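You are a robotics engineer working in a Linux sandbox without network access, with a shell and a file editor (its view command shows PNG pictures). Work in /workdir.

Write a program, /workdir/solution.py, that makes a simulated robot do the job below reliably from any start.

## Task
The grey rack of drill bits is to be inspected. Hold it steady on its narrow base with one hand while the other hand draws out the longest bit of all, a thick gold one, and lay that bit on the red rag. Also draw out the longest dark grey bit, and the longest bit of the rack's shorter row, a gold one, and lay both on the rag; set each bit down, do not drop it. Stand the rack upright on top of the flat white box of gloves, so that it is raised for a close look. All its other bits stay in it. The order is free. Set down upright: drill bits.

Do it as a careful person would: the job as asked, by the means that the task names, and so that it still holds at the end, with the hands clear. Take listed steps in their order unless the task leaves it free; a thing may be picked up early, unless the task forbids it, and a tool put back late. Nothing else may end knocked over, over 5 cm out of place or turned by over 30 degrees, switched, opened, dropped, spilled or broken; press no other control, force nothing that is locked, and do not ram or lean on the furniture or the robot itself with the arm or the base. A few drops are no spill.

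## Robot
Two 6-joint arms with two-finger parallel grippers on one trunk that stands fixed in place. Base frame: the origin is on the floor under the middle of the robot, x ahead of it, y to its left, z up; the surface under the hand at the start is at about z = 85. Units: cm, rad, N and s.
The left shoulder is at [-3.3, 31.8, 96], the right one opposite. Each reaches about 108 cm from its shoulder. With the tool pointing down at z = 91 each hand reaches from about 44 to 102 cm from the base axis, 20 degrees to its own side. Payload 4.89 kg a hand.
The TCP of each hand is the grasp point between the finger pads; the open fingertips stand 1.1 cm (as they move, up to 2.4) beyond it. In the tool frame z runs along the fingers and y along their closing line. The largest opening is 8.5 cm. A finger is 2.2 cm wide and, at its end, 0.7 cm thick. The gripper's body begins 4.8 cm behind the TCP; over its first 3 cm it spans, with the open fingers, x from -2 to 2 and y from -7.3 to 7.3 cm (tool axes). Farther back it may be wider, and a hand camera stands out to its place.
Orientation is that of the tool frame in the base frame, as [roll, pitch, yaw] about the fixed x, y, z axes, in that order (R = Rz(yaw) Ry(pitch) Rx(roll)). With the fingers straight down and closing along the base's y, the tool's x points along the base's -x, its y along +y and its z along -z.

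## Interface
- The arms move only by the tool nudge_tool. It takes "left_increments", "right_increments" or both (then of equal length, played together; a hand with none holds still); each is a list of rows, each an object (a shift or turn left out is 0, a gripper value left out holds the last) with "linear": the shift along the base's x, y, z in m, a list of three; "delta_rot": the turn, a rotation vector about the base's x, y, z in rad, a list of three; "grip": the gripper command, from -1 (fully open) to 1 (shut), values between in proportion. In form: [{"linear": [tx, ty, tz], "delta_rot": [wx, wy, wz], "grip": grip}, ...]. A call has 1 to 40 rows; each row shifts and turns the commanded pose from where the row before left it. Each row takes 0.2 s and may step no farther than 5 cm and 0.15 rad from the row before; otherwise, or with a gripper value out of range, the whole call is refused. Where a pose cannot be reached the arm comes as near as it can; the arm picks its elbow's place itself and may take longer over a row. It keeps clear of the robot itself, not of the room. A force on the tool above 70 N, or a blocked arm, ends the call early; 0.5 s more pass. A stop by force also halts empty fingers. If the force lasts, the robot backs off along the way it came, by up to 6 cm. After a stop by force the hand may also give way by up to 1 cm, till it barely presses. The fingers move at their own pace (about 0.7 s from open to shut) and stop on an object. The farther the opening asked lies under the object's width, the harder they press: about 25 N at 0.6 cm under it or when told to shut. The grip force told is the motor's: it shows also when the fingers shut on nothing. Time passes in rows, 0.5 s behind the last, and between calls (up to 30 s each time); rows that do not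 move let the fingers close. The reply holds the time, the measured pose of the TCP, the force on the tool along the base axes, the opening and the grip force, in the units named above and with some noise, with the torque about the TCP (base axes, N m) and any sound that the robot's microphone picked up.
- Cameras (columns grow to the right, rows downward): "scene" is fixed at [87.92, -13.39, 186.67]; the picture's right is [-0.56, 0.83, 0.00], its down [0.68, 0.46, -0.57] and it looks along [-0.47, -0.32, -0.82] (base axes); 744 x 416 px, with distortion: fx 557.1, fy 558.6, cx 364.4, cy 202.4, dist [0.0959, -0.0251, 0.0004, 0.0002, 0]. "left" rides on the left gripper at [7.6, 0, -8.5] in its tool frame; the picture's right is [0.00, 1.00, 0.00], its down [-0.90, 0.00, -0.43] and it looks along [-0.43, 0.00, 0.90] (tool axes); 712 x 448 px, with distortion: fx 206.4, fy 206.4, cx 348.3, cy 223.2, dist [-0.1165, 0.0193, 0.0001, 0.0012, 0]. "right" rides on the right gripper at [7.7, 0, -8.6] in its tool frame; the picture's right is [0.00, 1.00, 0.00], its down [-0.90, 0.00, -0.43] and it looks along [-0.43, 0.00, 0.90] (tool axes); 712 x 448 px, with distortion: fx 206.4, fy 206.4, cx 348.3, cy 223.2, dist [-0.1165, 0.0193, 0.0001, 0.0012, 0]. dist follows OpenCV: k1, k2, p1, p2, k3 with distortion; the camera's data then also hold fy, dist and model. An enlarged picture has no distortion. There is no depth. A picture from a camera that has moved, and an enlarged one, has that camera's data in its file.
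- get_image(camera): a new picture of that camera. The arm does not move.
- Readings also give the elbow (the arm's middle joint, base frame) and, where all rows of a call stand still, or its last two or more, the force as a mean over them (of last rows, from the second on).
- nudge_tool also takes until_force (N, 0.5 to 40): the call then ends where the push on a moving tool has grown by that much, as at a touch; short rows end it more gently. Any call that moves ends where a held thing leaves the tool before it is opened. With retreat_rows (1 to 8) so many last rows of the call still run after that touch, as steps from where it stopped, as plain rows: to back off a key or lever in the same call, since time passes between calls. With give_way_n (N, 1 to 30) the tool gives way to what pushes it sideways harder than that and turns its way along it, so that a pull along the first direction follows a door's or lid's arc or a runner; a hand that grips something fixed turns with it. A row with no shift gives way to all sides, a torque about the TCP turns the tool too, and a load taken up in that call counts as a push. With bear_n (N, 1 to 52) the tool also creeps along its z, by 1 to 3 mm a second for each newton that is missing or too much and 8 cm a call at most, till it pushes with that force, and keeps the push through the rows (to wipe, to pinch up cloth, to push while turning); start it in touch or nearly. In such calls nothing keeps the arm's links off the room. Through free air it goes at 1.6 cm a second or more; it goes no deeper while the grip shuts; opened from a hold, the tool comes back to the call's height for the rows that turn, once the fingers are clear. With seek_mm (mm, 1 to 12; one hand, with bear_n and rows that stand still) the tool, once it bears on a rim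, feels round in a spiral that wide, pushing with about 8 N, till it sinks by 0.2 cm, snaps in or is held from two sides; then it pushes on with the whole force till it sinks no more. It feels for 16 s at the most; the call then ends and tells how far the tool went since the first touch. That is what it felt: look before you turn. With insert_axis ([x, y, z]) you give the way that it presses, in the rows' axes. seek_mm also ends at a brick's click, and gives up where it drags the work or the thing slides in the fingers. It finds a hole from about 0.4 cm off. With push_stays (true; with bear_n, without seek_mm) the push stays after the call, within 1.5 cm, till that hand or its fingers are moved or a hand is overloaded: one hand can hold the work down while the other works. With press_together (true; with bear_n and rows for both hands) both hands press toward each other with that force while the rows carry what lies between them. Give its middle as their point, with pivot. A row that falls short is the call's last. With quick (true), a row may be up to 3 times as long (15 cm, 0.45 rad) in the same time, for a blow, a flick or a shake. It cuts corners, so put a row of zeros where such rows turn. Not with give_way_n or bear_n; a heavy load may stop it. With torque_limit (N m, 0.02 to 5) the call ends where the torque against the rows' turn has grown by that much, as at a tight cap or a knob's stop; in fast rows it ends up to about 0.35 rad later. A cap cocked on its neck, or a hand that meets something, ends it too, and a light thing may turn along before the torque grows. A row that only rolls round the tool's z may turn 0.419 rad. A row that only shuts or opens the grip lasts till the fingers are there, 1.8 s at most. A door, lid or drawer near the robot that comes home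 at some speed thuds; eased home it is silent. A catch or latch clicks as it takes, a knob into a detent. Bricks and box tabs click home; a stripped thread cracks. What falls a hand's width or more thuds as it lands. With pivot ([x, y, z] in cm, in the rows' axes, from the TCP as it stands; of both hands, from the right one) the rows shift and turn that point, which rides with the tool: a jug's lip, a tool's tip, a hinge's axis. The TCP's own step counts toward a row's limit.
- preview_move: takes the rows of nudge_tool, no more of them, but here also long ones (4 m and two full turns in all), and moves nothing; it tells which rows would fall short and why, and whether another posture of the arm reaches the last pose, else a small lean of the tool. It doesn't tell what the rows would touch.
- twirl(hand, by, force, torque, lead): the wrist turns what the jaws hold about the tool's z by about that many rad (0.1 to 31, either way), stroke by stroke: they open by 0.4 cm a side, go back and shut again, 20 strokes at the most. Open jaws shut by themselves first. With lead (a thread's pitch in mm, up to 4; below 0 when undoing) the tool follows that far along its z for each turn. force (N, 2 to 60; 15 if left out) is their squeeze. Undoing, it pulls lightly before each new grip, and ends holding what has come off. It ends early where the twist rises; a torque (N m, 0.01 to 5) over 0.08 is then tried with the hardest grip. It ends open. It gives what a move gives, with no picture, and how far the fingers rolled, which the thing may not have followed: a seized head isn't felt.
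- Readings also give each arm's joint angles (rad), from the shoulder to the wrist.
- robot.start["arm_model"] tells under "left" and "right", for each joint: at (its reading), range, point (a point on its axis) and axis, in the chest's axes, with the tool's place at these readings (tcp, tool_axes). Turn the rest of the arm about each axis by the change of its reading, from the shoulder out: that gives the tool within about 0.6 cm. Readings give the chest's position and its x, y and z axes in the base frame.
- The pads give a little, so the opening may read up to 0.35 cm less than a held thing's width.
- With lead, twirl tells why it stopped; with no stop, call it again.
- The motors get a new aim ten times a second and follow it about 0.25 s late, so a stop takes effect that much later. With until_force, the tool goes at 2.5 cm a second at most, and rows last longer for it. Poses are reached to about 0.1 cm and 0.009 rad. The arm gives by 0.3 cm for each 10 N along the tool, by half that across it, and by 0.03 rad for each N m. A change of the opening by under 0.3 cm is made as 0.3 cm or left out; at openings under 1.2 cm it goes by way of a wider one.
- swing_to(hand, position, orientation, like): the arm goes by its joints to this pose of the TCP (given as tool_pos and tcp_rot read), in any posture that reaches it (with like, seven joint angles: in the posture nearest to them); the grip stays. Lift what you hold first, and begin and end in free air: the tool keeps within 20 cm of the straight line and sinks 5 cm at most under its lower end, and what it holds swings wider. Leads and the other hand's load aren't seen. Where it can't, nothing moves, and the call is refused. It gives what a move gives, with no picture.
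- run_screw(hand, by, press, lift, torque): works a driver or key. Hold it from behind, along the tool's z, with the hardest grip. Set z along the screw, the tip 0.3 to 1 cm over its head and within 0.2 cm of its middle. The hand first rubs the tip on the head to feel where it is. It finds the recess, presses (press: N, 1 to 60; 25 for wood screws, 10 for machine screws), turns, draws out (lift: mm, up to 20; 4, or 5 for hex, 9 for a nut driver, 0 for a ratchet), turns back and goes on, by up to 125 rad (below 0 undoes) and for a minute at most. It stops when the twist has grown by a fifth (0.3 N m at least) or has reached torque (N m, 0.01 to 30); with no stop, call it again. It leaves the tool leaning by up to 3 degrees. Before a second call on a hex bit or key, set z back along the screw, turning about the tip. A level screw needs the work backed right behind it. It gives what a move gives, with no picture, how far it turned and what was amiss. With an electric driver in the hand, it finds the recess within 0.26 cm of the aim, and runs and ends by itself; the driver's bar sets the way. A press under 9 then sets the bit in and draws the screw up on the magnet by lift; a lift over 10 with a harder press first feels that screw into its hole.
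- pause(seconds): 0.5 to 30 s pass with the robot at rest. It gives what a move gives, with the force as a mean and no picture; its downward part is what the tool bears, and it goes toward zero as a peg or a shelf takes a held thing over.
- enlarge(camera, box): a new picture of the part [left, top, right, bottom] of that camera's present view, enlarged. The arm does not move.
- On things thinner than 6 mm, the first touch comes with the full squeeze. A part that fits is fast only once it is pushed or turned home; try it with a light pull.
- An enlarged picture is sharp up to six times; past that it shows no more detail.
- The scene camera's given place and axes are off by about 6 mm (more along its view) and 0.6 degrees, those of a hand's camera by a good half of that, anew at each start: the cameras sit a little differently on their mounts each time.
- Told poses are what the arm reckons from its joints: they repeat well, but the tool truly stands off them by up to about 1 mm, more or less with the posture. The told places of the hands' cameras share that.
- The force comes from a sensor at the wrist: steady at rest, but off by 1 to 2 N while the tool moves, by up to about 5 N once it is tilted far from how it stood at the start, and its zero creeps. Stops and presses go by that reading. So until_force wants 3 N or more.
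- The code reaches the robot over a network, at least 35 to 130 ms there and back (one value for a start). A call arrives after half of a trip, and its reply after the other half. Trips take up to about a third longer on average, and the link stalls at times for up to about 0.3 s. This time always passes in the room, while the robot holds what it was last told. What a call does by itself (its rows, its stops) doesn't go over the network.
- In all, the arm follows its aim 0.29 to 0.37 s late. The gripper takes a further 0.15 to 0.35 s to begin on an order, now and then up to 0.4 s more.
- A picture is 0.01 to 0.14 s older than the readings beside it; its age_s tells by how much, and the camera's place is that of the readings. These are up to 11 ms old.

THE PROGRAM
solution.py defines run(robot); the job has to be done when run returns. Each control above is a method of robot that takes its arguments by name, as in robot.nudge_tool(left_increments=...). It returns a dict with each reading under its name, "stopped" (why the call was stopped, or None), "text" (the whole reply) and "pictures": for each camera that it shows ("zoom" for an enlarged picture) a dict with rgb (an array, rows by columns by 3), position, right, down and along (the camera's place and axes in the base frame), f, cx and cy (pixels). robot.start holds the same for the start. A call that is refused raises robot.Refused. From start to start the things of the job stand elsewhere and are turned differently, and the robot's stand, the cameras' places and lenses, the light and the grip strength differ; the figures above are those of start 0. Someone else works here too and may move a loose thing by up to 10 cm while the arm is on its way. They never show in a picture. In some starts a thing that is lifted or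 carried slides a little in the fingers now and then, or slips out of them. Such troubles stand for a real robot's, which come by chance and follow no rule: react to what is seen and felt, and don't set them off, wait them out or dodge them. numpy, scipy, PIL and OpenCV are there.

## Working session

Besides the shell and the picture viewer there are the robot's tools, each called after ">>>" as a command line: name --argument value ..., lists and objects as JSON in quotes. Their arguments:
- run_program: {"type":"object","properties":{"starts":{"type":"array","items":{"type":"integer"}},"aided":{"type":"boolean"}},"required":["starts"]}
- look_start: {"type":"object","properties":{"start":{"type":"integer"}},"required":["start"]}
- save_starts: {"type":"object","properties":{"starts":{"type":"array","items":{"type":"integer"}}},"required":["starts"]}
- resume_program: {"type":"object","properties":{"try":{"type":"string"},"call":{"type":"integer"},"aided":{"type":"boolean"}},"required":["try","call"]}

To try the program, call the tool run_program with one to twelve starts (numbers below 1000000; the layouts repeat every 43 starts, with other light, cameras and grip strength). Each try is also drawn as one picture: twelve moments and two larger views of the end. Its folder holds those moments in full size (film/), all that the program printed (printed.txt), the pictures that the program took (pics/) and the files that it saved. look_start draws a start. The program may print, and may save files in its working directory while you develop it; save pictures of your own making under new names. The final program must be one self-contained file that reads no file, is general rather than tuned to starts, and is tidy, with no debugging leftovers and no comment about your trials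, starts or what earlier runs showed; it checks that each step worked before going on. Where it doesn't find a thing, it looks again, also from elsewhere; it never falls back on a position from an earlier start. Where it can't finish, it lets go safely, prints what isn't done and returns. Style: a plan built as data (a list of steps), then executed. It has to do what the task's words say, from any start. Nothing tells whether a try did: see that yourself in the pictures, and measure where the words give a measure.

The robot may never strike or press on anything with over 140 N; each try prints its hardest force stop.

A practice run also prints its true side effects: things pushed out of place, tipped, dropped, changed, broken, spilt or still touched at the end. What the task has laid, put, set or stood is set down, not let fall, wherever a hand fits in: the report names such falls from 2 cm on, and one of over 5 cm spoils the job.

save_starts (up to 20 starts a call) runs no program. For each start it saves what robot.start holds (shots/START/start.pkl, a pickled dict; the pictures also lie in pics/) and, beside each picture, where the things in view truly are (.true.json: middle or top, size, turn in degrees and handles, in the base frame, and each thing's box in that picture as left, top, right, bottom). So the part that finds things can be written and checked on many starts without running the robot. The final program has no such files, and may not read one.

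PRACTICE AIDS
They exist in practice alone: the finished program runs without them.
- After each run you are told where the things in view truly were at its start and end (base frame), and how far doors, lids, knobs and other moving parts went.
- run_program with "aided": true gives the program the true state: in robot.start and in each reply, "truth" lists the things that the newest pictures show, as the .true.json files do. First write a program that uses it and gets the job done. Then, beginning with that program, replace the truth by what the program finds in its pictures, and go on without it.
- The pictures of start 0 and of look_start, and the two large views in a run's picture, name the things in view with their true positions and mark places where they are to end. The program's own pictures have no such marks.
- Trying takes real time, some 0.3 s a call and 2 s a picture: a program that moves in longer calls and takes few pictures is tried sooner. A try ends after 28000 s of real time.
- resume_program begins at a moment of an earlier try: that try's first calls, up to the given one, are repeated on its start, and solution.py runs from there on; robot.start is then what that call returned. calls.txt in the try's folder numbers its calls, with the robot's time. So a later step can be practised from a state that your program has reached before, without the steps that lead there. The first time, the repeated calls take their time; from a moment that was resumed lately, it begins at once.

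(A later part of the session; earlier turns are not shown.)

>>> run_program --starts '[16,20,21,8]' --aided true

```text
start 16: the program ran to its end; ended at 274 s after 126 calls; force stops 0; side effects: drill was dropped, not set down; picture: runs/022_start16/film.png
truly, at the start (base frame, cm): drill index middle [48.4, -43.5, 93.2], turned -157.0 degrees; 10 mm drill bit middle [52.8, -41.1, 95.7], turned -73.0 degrees; shop rag middle [48.3, -19.2, 85.1], its own corners [[39.4, -11.0, 85.1], [40.0, -27.7, 85.2], [56.7, -27.2, 85.1], [56.1, -10.5, 85.2]], 100% lying open; 9.5 mm drill bit middle [51.5, -41.6, 95.5], turned -36.0 degrees; 6.8 mm drill bit middle [52.1, -39.0, 93.6], turned -157.0 degrees; box of nitrile gloves middle [49.1, -85.8, 88.3], turned -97.0 degrees; 8.5 mm drill bit middle [47.8, -43.2, 95.1], turned 75.0 degrees; 8 mm drill bit middle [46.6, -43.7, 94.8], turned 112.0 degrees; 7.5 mm drill bit middle [45.4, -44.2, 94.6], turned 149.0 degrees; 7.2 mm drill bit middle [44.3, -44.7, 94.5], turned -174.0 degrees; 8.7 mm drill bit middle [49.0, -42.7, 95.1], turned 38.0 degrees; 7 mm drill bit middle [43.3, -45.1, 94.4], turned -137.0 degrees; 9 mm drill bit middle [50.2, -42.2, 95.3], turned 1.0 degrees; 5 mm drill bit middle [45.4, -41.8, 92.8], turned 102.0 degrees; 4.8 mm drill bit middle [44.5, -42.2, 92.8], turned 139.0 degrees; 5.2 mm drill bit middle [46.3, -41.4, 92.9], turned 65.0 degrees
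truly, at the end (base frame, cm): drill index middle [48.9, -85.9, 99.8], turned -97.0 degrees; 10 mm drill bit middle [48.2, -19.5, 85.6], turned -44.0 degrees; shop rag middle [48.4, -19.2, 85.1], its own corners [[39.5, -10.9, 85.1], [40.1, -27.6, 85.2], [56.8, -27.2, 85.1], [56.2, -10.5, 85.2]], 100% lying open; 9.5 mm drill bit middle [50.5, -21.7, 85.5], turned 136.0 degrees; 6.8 mm drill bit middle [46.1, -17.2, 85.4], turned -44.0 degrees; box of nitrile gloves middle [49.1, -85.8, 88.3], turned -97.0 degrees; 9 mm drill bit middle [48.7, -83.6, 101.9], turned 61.0 degrees; 6.4 mm drill bit middle [46.6, -82.6, 100.1], turned -23.0 degrees; 8.7 mm drill bit middle [48.6, -84.9, 101.7], turned 98.0 degrees; 6 mm drill bit middle [46.5, -83.6, 99.9], turned 14.0 degrees; 5.8 mm drill bit middle [46.4, -84.7, 99.8], turned 51.0 degrees; 8.5 mm drill bit middle [48.4, -86.3, 101.7], turned 135.0 degrees; 5.5 mm drill bit middle [46.3, -85.7, 99.7], turned 89.0 degrees; 8 mm drill bit middle [48.3, -87.5, 101.4], turned 172.0 degrees; 5.2 mm drill bit middle [46.1, -86.7, 99.5], turned 125.0 degrees; 7.5 mm drill bit middle [48.1, -88.7, 101.2], turned -151.0 degrees
truly, parts that move: receiver switch slides from 0 (shut) to 10 (open) mm: 0 at the start, 0 to 0 on the way, 0 at the end; tester button slides from 0 (shut) to 3 (open) mm: -0 at the start, -0 to -0 on the way, -0 at the end; servo arm turns from -50 (shut) to 50 (open) degrees: -0 at the start, -0 to -0 on the way, -0 at the end
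FAULT bit-mid-1-0.8
Trouble with 'lay the longest bit on the rag': the left hand was stopped: the held thing left the tool
Done.

start 20: the program ran to its end; ended at 276 s after 130 calls; force stops 0; side effects: none; picture: runs/022_start20/film.png
truly, at the start (base frame, cm): drill index middle [53.7, -34.7, 93.2], turned -68.0 degrees; 10 mm drill bit middle [51.3, -30.2, 95.7], turned 16.0 degrees; shop rag middle [48.3, -14.2, 85.1], its own corners [[39.4, -6.0, 85.1], [40.0, -22.7, 85.2], [56.7, -22.2, 85.1], [56.1, -5.5, 85.2]], 100% lying open; 9.5 mm drill bit middle [51.9, -31.6, 95.5], turned 53.0 degrees; 6.8 mm drill bit middle [49.2, -30.9, 93.6], turned -68.0 degrees; box of nitrile gloves middle [48.5, -70.0, 88.3], turned 103.0 degrees; 7 mm drill bit middle [55.2, -39.9, 94.4], turned -48.0 degrees; 7.2 mm drill bit middle [54.8, -38.8, 94.5], turned -85.0 degrees; 7.5 mm drill bit middle [54.3, -37.7, 94.6], turned -122.0 degrees; 8 mm drill bit middle [53.9, -36.5, 94.8], turned -159.0 degrees; 4 mm drill bit middle [53.3, -41.0, 92.4], turned -21.0 degrees; 8.5 mm drill bit middle [53.4, -35.3, 95.1], turned 164.0 degrees; 4.2 mm drill bit middle [53.0, -40.2, 92.5], turned -58.0 degrees; 4.5 mm drill bit middle [52.6, -39.4, 92.6], turned -95.0 degrees; 4.8 mm drill bit middle [52.3, -38.5, 92.8], turned -132.0 degrees; 8.7 mm drill bit middle [52.9, -34.1, 95.1], turned 127.0 degrees
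truly, at the end (base frame, cm): drill index middle [48.8, -70.1, 99.8], turned -77.0 degrees; 10 mm drill bit middle [48.4, -14.2, 85.6], turned 138.0 degrees; shop rag middle [48.3, -14.2, 85.1], its own corners [[39.4, -6.0, 85.1], [40.0, -22.7, 85.2], [56.7, -22.2, 85.1], [56.1, -5.5, 85.2]], 100% lying open; 9.5 mm drill bit middle [50.7, -16.5, 85.5], turned -44.0 degrees; 6.8 mm drill bit middle [46.2, -12.0, 85.4], turned -45.0 degrees; box of nitrile gloves middle [48.5, -70.0, 88.3], turned 103.0 degrees; 9 mm drill bit middle [47.8, -68.0, 101.8], turned 81.0 degrees; 8.7 mm drill bit middle [48.1, -69.3, 101.7], turned 118.0 degrees; 6.4 mm drill bit middle [45.5, -67.8, 100.0], turned -3.0 degrees; 8.5 mm drill bit middle [48.4, -70.6, 101.6], turned 155.0 degrees; 6 mm drill bit middle [45.7, -68.8, 99.8], turned 34.0 degrees; 8 mm drill bit middle [48.7, -71.9, 101.4], turned -168.0 degrees; 5.8 mm drill bit middle [45.9, -69.8, 99.8], turned 71.0 degrees; 5.5 mm drill bit middle [46.2, -70.8, 99.6], turned 108.0 degrees; 7.5 mm drill bit middle [49.0, -73.1, 101.2], turned -131.0 degrees; 5.2 mm drill bit middle [46.4, -71.8, 99.5], turned 145.0 degrees
FAULT bit-hover-2
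Trouble with 'lay the longest dark grey bit on the rag': the bit did not come to lie
Done.

start 21: the program ran to its end; ended at 305 s after 129 calls; force stops 0; side effects: none; picture: runs/022_start21/film.png
truly, at the start (base frame, cm): drill index middle [38.3, -56.3, 93.2], turned 170.0 degrees; 10 mm drill bit middle [43.3, -56.7, 95.7], turned -106.0 degrees; shop rag middle [43.3, -24.2, 85.1], its own corners [[34.4, -16.0, 85.1], [35.0, -32.7, 85.2], [51.7, -32.2, 85.1], [51.1, -15.5, 85.2]], 100% lying open; 9.5 mm drill bit middle [41.9, -56.4, 95.5], turned -69.0 degrees; 6.8 mm drill bit middle [43.8, -54.5, 93.6], turned 170.0 degrees; box of nitrile gloves middle [43.2, -86.4, 88.3], turned -137.0 degrees; 7 mm drill bit middle [33.1, -54.9, 94.4], turned -170.0 degrees; 7.2 mm drill bit middle [34.2, -55.1, 94.5], turned 153.0 degrees; 7.5 mm drill bit middle [35.4, -55.3, 94.6], turned 116.0 degrees; 8 mm drill bit middle [36.6, -55.5, 94.8], turned 79.0 degrees; 8.5 mm drill bit middle [37.9, -55.7, 95.1], turned 42.0 degrees; 8.7 mm drill bit middle [39.2, -56.0, 95.1], turned 5.0 degrees; corroded battery plug middle [65.7, -15.0, 88.7], turned 63.0 degrees; 9 mm drill bit middle [40.5, -56.2, 95.3], turned -32.0 degrees; 4 mm drill bit middle [33.1, -52.7, 92.4], turned -143.0 degrees; 4.2 mm drill bit middle [34.0, -52.8, 92.5], turned -180.0 degrees
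truly, at the end (base frame, cm): drill index middle [42.9, -86.3, 99.8], turned -137.0 degrees; 10 mm drill bit middle [43.4, -24.5, 85.6], turned 138.0 degrees; shop rag middle [43.3, -24.2, 85.1], its own corners [[34.4, -16.0, 85.1], [35.0, -32.7, 85.2], [51.7, -32.2, 85.1], [51.1, -15.5, 85.2]], 100% lying open; 9.5 mm drill bit middle [45.7, -26.5, 85.5], turned 136.0 degrees; 6.8 mm drill bit middle [41.0, -22.2, 85.4], turned 136.0 degrees; box of nitrile gloves middle [43.2, -86.4, 88.3], turned -137.0 degrees; 6.4 mm drill bit middle [43.3, -82.3, 100.1], turned -63.0 degrees; 9 mm drill bit middle [44.2, -84.4, 101.9], turned 21.0 degrees; 6 mm drill bit middle [42.5, -83.0, 99.9], turned -26.0 degrees; 8.7 mm drill bit middle [43.2, -85.3, 101.7], turned 58.0 degrees; 5.8 mm drill bit middle [41.7, -83.7, 99.8], turned 11.0 degrees; 5.5 mm drill bit middle [41.0, -84.4, 99.7], turned 48.0 degrees; 8.5 mm drill bit middle [42.3, -86.2, 101.7], turned 95.0 degrees; 5.2 mm drill bit middle [40.3, -85.1, 99.5], turned 85.0 degrees; 8 mm drill bit middle [41.3, -87.1, 101.4], turned 132.0 degrees; 5 mm drill bit middle [39.6, -85.7, 99.4], turned 122.0 degrees
truly, parts that move: right stick yoke turns from -28 (shut) to 28 (open) degrees: 0.4 at the start, 0.4 to 0.4 on the way, 0.4 at the end; tester button slides from 0 (shut) to 3 (open) mm: -0 at the start, -0 to -0 on the way, -0 at the end; receiver switch slides from 0 (shut) to 10 (open) mm: 0 at the start, 0 to 0 on the way, 0 at the end
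FAULT bit-hover-3
Trouble with 'lay the longest bit of the short row on the rag': the bit did not come to lie
Done.

start 8: the program ran to its end; ended at 253 s after 112 calls; force stops 0; side effects: none; picture: runs/022_start8/film.png
truly, at the start (base frame, cm): drill index middle [53.2, -44.6, 93.2], turned -24.0 degrees; 10 mm drill bit middle [48.4, -43.1, 95.7], turned 60.0 degrees; shop rag middle [43.3, -19.2, 85.1], its own corners [[34.4, -11.0, 85.1], [35.0, -27.7, 85.2], [51.7, -27.2, 85.1], [51.1, -10.5, 85.2]], 100% lying open; 9.5 mm drill bit middle [49.7, -43.6, 95.5], turned 97.0 degrees; 6.8 mm drill bit middle [47.3, -45.0, 93.6], turned -24.0 degrees; box of nitrile gloves middle [38.9, -63.4, 88.3], turned 33.0 degrees; 9 mm drill bit middle [50.9, -44.2, 95.3], turned 134.0 degrees; 8.7 mm drill bit middle [52.2, -44.7, 95.1], turned 171.0 degrees; 6.4 mm drill bit middle [49.4, -45.9, 93.5], turned 50.0 degrees; 8.5 mm drill bit middle [53.4, -45.3, 95.1], turned -152.0 degrees; 6 mm drill bit middle [50.3, -46.3, 93.3], turned 87.0 degrees; 8 mm drill bit middle [54.6, -45.8, 94.8], turned -115.0 degrees; 5.8 mm drill bit middle [51.3, -46.7, 93.2], turned 124.0 degrees; 5.5 mm drill bit middle [52.2, -47.1, 93.1], turned 161.0 degrees; 7.5 mm drill bit middle [55.7, -46.3, 94.6], turned -78.0 degrees; 5.2 mm drill bit middle [53.1, -47.5, 92.9], turned -162.0 degrees
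truly, at the end (base frame, cm): drill index middle [39.1, -63.5, 99.8], turned -148.0 degrees; 10 mm drill bit middle [43.6, -19.7, 85.6], turned 137.0 degrees; shop rag middle [43.3, -19.2, 85.1], its own corners [[34.4, -11.0, 85.1], [35.0, -27.7, 85.2], [51.7, -27.2, 85.1], [51.1, -10.5, 85.2]], 100% lying open; 9.5 mm drill bit middle [45.9, -21.7, 85.5], turned 137.0 degrees; 6.8 mm drill bit middle [41.3, -17.4, 85.4], turned -44.0 degrees; box of nitrile gloves middle [38.9, -63.4, 88.3], turned 33.0 degrees; 9 mm drill bit middle [40.7, -61.9, 101.8], turned 10.0 degrees; 8.7 mm drill bit middle [39.6, -62.6, 101.7], turned 47.0 degrees; 8.5 mm drill bit middle [38.4, -63.3, 101.6], turned 84.0 degrees; 6.4 mm drill bit middle [40.2, -59.6, 100.0], turned -74.0 degrees; 6 mm drill bit middle [39.3, -60.2, 99.8], turned -37.0 degrees; 8 mm drill bit middle [37.4, -64.0, 101.4], turned 121.0 degrees; 5.8 mm drill bit middle [38.4, -60.7, 99.8], turned 0.0 degrees; 7.5 mm drill bit middle [36.3, -64.7, 101.2], turned 158.0 degrees; 5.5 mm drill bit middle [37.5, -61.3, 99.6], turned 37.0 degrees; 5.2 mm drill bit middle [36.7, -61.8, 99.5], turned 74.0 degrees
FAULT none
Done.
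```

```bash
cd /workdir/dev && cat build.sh && ./build.sh && wc -l ../solution.py && (python3 -m pyflakes ../solution.py || true) && sed -n 1,330p ../solution.py
```

```text
#!/bin/bash
cd /workdir/dev
cat p1_head.py p2_see.py p3_motion.py p4_job.py > ../solution.py
[ "$1" = dev ] && cat dev_tail.py >> ../solution.py
[ -n "$2" ] && cat $2 >> ../solution.py
python3 -m py_compile ../solution.py && wc -l ../solution.py
1202 ../solution.py
1202 ../solution.py
"""Draw three bits from the drill rack, lay them on the rag, stand the rack on the glove box.

Lengths are in cm and angles in degrees. A tool pose is [x, y, z, azimuth, dip]: the jaws
close on a level line, and the fingers point toward the azimuth, dip below level. Past a dip
of 90 they point back the other way, with the hand's camera underneath.
"""
from collections import namedtuple
from dataclasses import dataclass, replace
from itertools import product

import cv2
import numpy as np
from scipy.optimize import least_squares
from scipy.spatial.transform import Rotation

BENCH = 85.0
HOLDER, DRAWER = "right", "left"
WORK_AREA = (36.0, 60.0, -95.0, 30.0)
SEARCH_AREA = (15.0, 85.0, -125.0, 25.0)
WOOD_TONE = np.array([0.2, -0.31, 3.76])

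# The rack's frame: origin under its middle, x along the rows from the long bits to the
# short ones, y from the short row toward the lid.
RACK_SIZE = (13.6, 8.2, 17.6)
LID_GRIP, LID_THICK = np.array([-0.4, 3.35, 15.8]), 1.5
RACK_WEIGHT = 9.5
BOX_SIZE = (21.5, 12.2, 6.6)
RAG_SIZE = (17.0, 17.0, 0.2)

Bit = namedtuple("Bit", "name x y foot top thick grip_z dip")
BITS = (Bit("longest bit", -5.04, -0.49, 3.8, 17.6, 1.0, 15.9, 168.0),
        Bit("longest dark grey bit", -3.6, -0.49, 3.8, 17.2, 0.95, 15.7, 168.0),
        Bit("longest bit of the short row", -5.2, -2.7, 3.1, 14.1, 0.68, 12.4, 160.0))
LANES = (0.0, -3.2, 3.2, -1.6, 1.6, -4.4, 4.4)
PULL = 6.8
OVERREACH = 0.62
STAND_OFF = 6.5
HOVER = 3.5
CARRY_HEIGHT = 1.6

ARMS_APART = 1.5
FULL_OPENING = 8.5
CAMERA_PLACE = np.array([7.65, 0.0, -8.55])
CAMERA_TILT = 25.6


class Trouble(Exception):
    """A step did not work out."""


# ---------------------------------------------------------------- geometry

def wrap(angle, period=360.0):
    return (angle + period / 2) % period - period / 2


def heading(angle):
    return np.array([np.cos(np.radians(angle)), np.sin(np.radians(angle)), 0.0])


def turn_z(angle):
    return np.column_stack([heading(angle), heading(angle + 90), [0.0, 0.0, 1.0]])


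def tool_axes(pose):
    """The tool's x, y, z as columns, for one pose or an array of them."""
    azimuth, dip = np.radians(pose[..., 3]), np.radians(pose[..., 4])
    ca, sa, cd, sd = np.cos(azimuth), np.sin(azimuth), np.cos(dip), np.sin(dip)
    x = np.stack([ca * sd, sa * sd, cd], -1)
    z = np.stack([ca * cd, sa * cd, -sd], -1)
    return np.stack([x, np.cross(z, x), z], -1)


def shifted(pose, shift):
    return np.r_[pose[:3] + shift, pose[3:]]


def raised(pose, by):
    return shifted(pose, [0.0, 0.0, by])


def backed(pose, by):
    return shifted(pose, -by * tool_axes(pose)[:, 2])


def fingertip(opening):
    """How far the fingertips stand beyond the TCP at this opening."""
    return np.sqrt(5.75 ** 2 - (opening / 2 - 0.57) ** 2) - 3.33


def sample(waypoints, step=1.5, turn=5.0):
    """Poses along straight lines through the waypoints."""
    poses = [np.array(waypoints[:1])]
    for a, b in zip(waypoints, waypoints[1:]):
        count = int(max(np.linalg.norm(b[:3] - a[:3]) / step, np.abs(b[3:] - a[3:]).max() / turn)) + 1
        poses.append(np.linspace(a, b, count + 1)[1:])
    return np.vstack(poses)


@dataclass(frozen=True)
class Thing:
    """An upright block: the middle of its foot, its turn and its size."""
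    x: float
    y: float
    z: float
    yaw: float
    size: tuple

    @property
    def foot(self):
        return np.array([self.x, self.y, self.z])

    def world(self, points):
        return np.asarray(points, float) @ turn_z(self.yaw).T + self.foot

    def local(self, points):
        return (np.asarray(points, float) - self.foot) @ turn_z(self.yaw)

    def distance(self, points):
        half = np.array(self.size) / 2
        beyond = np.abs(self.local(points) - [0, 0, half[2]]) - half
        return np.linalg.norm(np.maximum(beyond, 0), axis=-1) + np.minimum(beyond.max(-1), 0)

    def outline(self, margin=0.0, count=8):
        """Points round the foot."""
        a, b = self.size[0] / 2 + margin, self.size[1] / 2 + margin
        corners = np.array([[a, b, 0], [-a, b, 0], [-a, -b, 0], [a, -b, 0]])
        sides = np.linspace(corners, np.roll(corners, -1, 0), count, endpoint=False)
        return self.world(sides.reshape(-1, 3))

    def corners(self):
        return np.vstack([self.outline(count=3), self.outline(count=3) + [0, 0, self.size[2]]])

    def gap(self, other):
        """The level distance between two things."""
        return replace(other, z=self.z - other.size[2] / 2).distance(self.outline()).min()

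    def underlies(self, other, overhang=0.0):
        """Whether the other's foot is all over this thing."""
        return (np.abs(self.local(other.outline())[:, :2]) < np.array(self.size[:2]) / 2 + overhang).all()


# ---------------------------------------------------------------- the arms

# Parts of the list of spheres that covers an arm.
UPPER_ARM, FOREARM, WRIST_ON, HAND = slice(0, 8), slice(8, 22), slice(19, None), slice(22, None)


def hand_spheres(opening):
    """Spheres (x, y, z, radius) in the tool frame that cover the gripper and the wrist."""
    tip, side = fingertip(opening), opening / 2
    spheres = [(0, 0, -6.6, 2.0), (-4.0, 0, -9.9, 2.2), (8.0, 0, -9.6, 2.0), (5.0, 0, -11.3, 1.0)]
    spheres += [(0, 0, z, 3.9) for z in (-12.5, -15.0, -17.5, -20.0, -23.0, -26.0)]
    for s in (-1, 1):
        spheres += [(x, s * (side + 0.6), tip - back, 0.7) for x in (-0.45, 0.45) for back in (0.6, 1.8, 3.0)]
        spheres += [(0, s * (side + 1.6), tip - 5.0, 1.5), (0, s * (side / 2 + 3.7), tip - 7.2, 1.7),
                    (0, s * 5.6, tip - 9.2, 1.5), (0, s * 2.4, -8.0, 2.0)]
    return np.array(spheres)


class Arm:
    """The posture of one arm, elbow up and wrist unflipped, for given tool poses."""

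    def __init__(self, start, hand):
        model = start["arm_model"][hand]
        joints = [0, 1, 3, 4, 5, 6]
        point, axis = np.array(model["point"])[joints], np.array(model["axis"])[joints]
        self.limits = np.array(model["range"])[joints]
        self.mirror = np.array([1.0, 1.0 if hand == "right" else -1.0, 1.0])
        self.base = (point[0] + start["chest position"]) * self.mirror
        across = axis[1] * self.mirror[1]
        self.offsets = (point[1:5] - point[0]) @ across
        self.upper, self.fore = np.linalg.norm(np.cross(np.diff(point[1:4], axis=0), across), axis=1)
        self.link = abs((point[5] - point[4]) @ axis[4])
        self.tool = abs((np.array(model["tcp"]) - point[4]) @ axis[5])

    def solve(self, poses):
        """Each pose's distance from the joints' limits (rad; negative if out of reach), and the links' spheres."""
        axes = tool_axes(poses)
        x, z = axes[..., 0] * self.mirror, axes[..., 2] * self.mirror
        up = np.array([0.0, 0.0, 1.0])
        wrist = poses[:, :3] * self.mirror - self.tool * z - self.base
        radius = np.hypot(wrist[:, 0], wrist[:, 1])
        pan = np.arctan2(wrist[:, 1], wrist[:, 0]) - np.arcsin(np.minimum(self.offsets[3] / radius, 1))
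        out = np.stack([np.cos(pan), np.sin(pan), 0 * pan], -1)
        across = np.cross(up, out)
        link = np.cross(z, across)
        link /= np.linalg.norm(link, axis=1, keepdims=True)
        bend = wrist - self.link * link
        ahead, above = (bend * out).sum(1), bend[:, 2]
        cosine = (ahead ** 2 + above ** 2 - self.upper ** 2 - self.fore ** 2) / (2 * self.upper * self.fore)
        elbow = np.arccos(np.clip(cosine, -1, 1))
        lift = np.arctan2(ahead, above) - np.arctan2(self.fore * np.sin(elbow), self.upper + self.fore * np.cos(elbow))
        pitch = lift + elbow + np.arctan2(link[:, 2], (link * out).sum(1))
        side = np.arccos((z * across).sum(1))
        roll = np.arctan2((np.cross(x, link) * z).sum(1), -(link * x).sum(1))
        level_roll = pan + np.radians(180 - poses[:, 3]) * self.mirror[1]
        roll = level_roll + wrap(roll - level_roll, 2 * np.pi)
        angles = np.stack([pan, lift, elbow, pitch, side, roll], -1)
        slack = np.minimum(angles - self.limits[:, 0], self.limits[:, 1] - angles).min(1)
        slack = np.minimum.reduce([slack, np.sin(side) - 0.3, elbow - 0.3, (radius - self.offsets[3] - 6) / 20])

        joint = self.upper * (np.sin(lift)[:, None] * out + np.cos(lift)[:, None] * up)
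        shoulder, inner = self.offsets[0] * across, self.offsets[1] * across
        end = bend + (self.offsets[2] - self.offsets[3]) * across
        parts = [(0 * joint - 10 * up, 0 * joint, 2, 7.5), (shoulder, joint + shoulder, 6, 6.5),
                 (joint + inner, end, 8, 5.0), (end, bend, 3, 4.8), (bend - 2 * link, wrist, 3, 4.3)]
        centres = np.concatenate([np.linspace(a, b, count, axis=1) for a, b, count, _ in parts], 1)
        radii = np.concatenate([[size] * count for _, _, count, size in parts])
        return slack, (centres + self.base) * self.mirror, radii

    def body(self, poses, opening, load=None):
        """Slack, sphere centres and radii of the arm, the hand and what it holds."""
        slack, centres, radii = self.solve(poses)
        hand = hand_spheres(opening) if load is None else np.vstack([hand_spheres(opening), load])
        placed = poses[:, None, :3] + np.einsum("nij,kj->nki", tool_axes(poses), hand[:, :3])
        return slack, np.concatenate([centres, placed], 1), np.r_[radii, hand[:, 3]]

    def clearance(self, poses, opening, things=(), other=None, load=None):
        """The least room along the poses: to the joints' limits, the bench, its own shoulder, each thing, the other arm."""
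        slack, centres, radii = self.body(poses, opening, load)
        heights = centres[..., 2] - BENCH - radii
        hand = heights[:, HAND].min()
        gaps = [15 * (slack.min() - 0.08), heights[:, FOREARM].min() - 1.2, hand if hand < -0.8 else 99.0,
                99.0 if load is None else heights[:, -len(load):].min(),
                sphere_gap(centres[:, WRIST_ON], radii[WRIST_ON], centres[:, UPPER_ARM], radii[UPPER_ARM])]
        gaps += [(thing.distance(centres) - radii).min() for thing in things]
        return np.array(gaps + [sphere_gap(centres, radii, *other) - ARMS_APART if other else 99.0])


def sphere_gap(centres, radii, others, other_radii):
    apart = np.linalg.norm(centres[:, :, None] - others[:, None], axis=-1)
    return (apart - radii[:, None] - other_radii).min()


# ---------------------------------------------------------------- where the hands go

def lid_pose(rack, azimuth):
    """Pinching the lid from above, in the posture nearest to that azimuth."""
    return np.r_[rack.world(LID_GRIP), azimuth + wrap(rack.yaw - azimuth, 180), 90.0]


def base_pose(rack, y=0.03, z=3.2):
    """Clamping the base at the end with the short bits."""
    return np.r_[rack.world([5.0, y, z]), (rack.yaw + 180) % 360, 33.0]


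def base_way(rack):
    """The base is nearly as wide as the jaws: they come in above it, then down with one finger along the lid."""
    above = base_pose(rack, 0.22, 6.8)
    return [backed(above, STAND_OFF), above, base_pose(rack, -0.14, 6.7), base_pose(rack, -0.14), base_pose(rack)]


def bit_pose(rack, bit):
    """Holding a bit near its point with the fingertips, from the end of its row."""
    pose = np.r_[rack.world([bit.x, bit.y, bit.grip_z]), (rack.yaw + 186) % 360, bit.dip]
    return backed(pose, fingertip(bit.thick) - OVERREACH)


def lane(rag, bit, turn, aside):
    """A place for the bit on the rag, turned against it and aside from its middle."""
    yaw = rag.yaw + turn
    return Thing(*rag.foot + aside * heading(yaw - 90), yaw, (bit.top - bit.foot, bit.thick, bit.thick))


def level_pose(place, bit):
    """Holding the bit level just over that place, its shank pointing the way that the place is turned."""
    held = place.world([(bit.foot + bit.top) / 2 - bit.grip_z, 0.0, RAG_SIZE[2] + 0.8])
    return backed(np.r_[held, place.yaw, bit.dip - 90], fingertip(bit.thick) - OVERREACH)


def rack_spheres(rack, pose):
    """Spheres in the tool frame that cover the lower half of a rack held at this pose."""
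    centres = rack.world(list(product((-5.2, -1.7, 1.7, 5.2), (-2.5, 2.5), (2.0, 5.5, 9.0))))
    return np.c_[(centres - pose[:3]) @ tool_axes(pose), np.full(len(centres), 2.0)]


def bit_spheres(bit):
    """Spheres in the tool frame that cover a held bit."""
    pose = bit_pose(Thing(0, 0, 0, 0, RACK_SIZE), bit)
    centres = np.linspace([bit.x, bit.y, bit.foot + 0.5], [bit.x, bit.y, bit.top - 0.5], 10)
    return np.c_[(centres - pose[:3]) @ tool_axes(pose), np.full(len(centres), 0.6)]


def view_pose(target, azimuth, slope, distance):
    """The camera looks at the target from that azimuth, slope below level, with the fingers out of the way."""
    pose = np.array([0.0, 0.0, 0.0, azimuth, 180 - slope - (CAMERA_TILT - 20)])
    camera = target + distance * (np.cos(np.radians(slope)) * heading(azimuth) + [0, 0, np.sin(np.radians(slope))])
    return shifted(pose, camera - tool_axes(pose) @ CAMERA_PLACE)


# ---------------------------------------------------------------- seeing

class Mounts:
    """How the two hand cameras truly sit (a shift and a turn each), as learnt from what they have seen."""

    def __init__(self):
        self.values = np.zeros(12)
        self.doubt = np.diag(np.tile([0.35, 0.35, 0.45, 0.006, 0.006, 0.006], 2) ** 2)

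    def learn(self, fit):
        self.values = fit.mounts
        self.doubt = fit.doubt + np.diag(np.tile([0.03, 0.03, 0.03, 0.001, 0.001, 0.001], 2) ** 2)


class Shot:
    """A picture from a hand's camera, with the hand's pose at the time."""

    def __init__(self, picture, hand, position, axes, opening, mounts):
        self.picture, self.position, self.axes, self.opening, self.mounts = picture, position, axes, opening, mounts
        self.share = slice(0, 6) if hand == HOLDER else slice(6, 12)
        self.origin = np.array(picture["position"])
        self.frame = np.column_stack([picture["right"], picture["down"], picture["along"]])
        self.rgb = cv2.GaussianBlur(picture["rgb"].astype(np.float32), (0, 0), 0.8)
        red, green, blue = np.log(cv2.GaussianBlur(self.rgb, (0, 0), 0.8) + 2).transpose(2, 0, 1)
        self.tone = np.dstack([red - green, blue - green, green])
        self.free = self.beside_fingers()

    def pixels(self, points, mounts=None):
        mount = (self.mounts.values if mounts is None else mounts)[self.share]
        local = ((points - self.origin) @ self.frame - mount[:3]) @ Rotation.from_rotvec(mount[3:]).as_matrix()
        depth = np.maximum(local[..., 2], 0.3)
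        x, y = np.clip(local[..., 0] / depth, -9, 9), np.clip(local[..., 1] / depth, -9, 9)
        k1, k2, p1, p2, k3 = self.picture.get("dist", np.zeros(5))
        r = x * x + y * y
        gain = 1 + r * (k1 + r * (k2 + r * k3))
        u = x * gain + 2 * p1 * x * y + p2 * (r + 2 * x * x)
        v = y * gain + 2 * p2 * x * y + p1 * (r + 2 * y * y)
        f = self.picture["f"]
        return np.stack([self.picture["cx"] + f * u, self.picture["cy"] + self.picture.get("fy", f) * v], -1)
python3.13: No module named pyflakes
```

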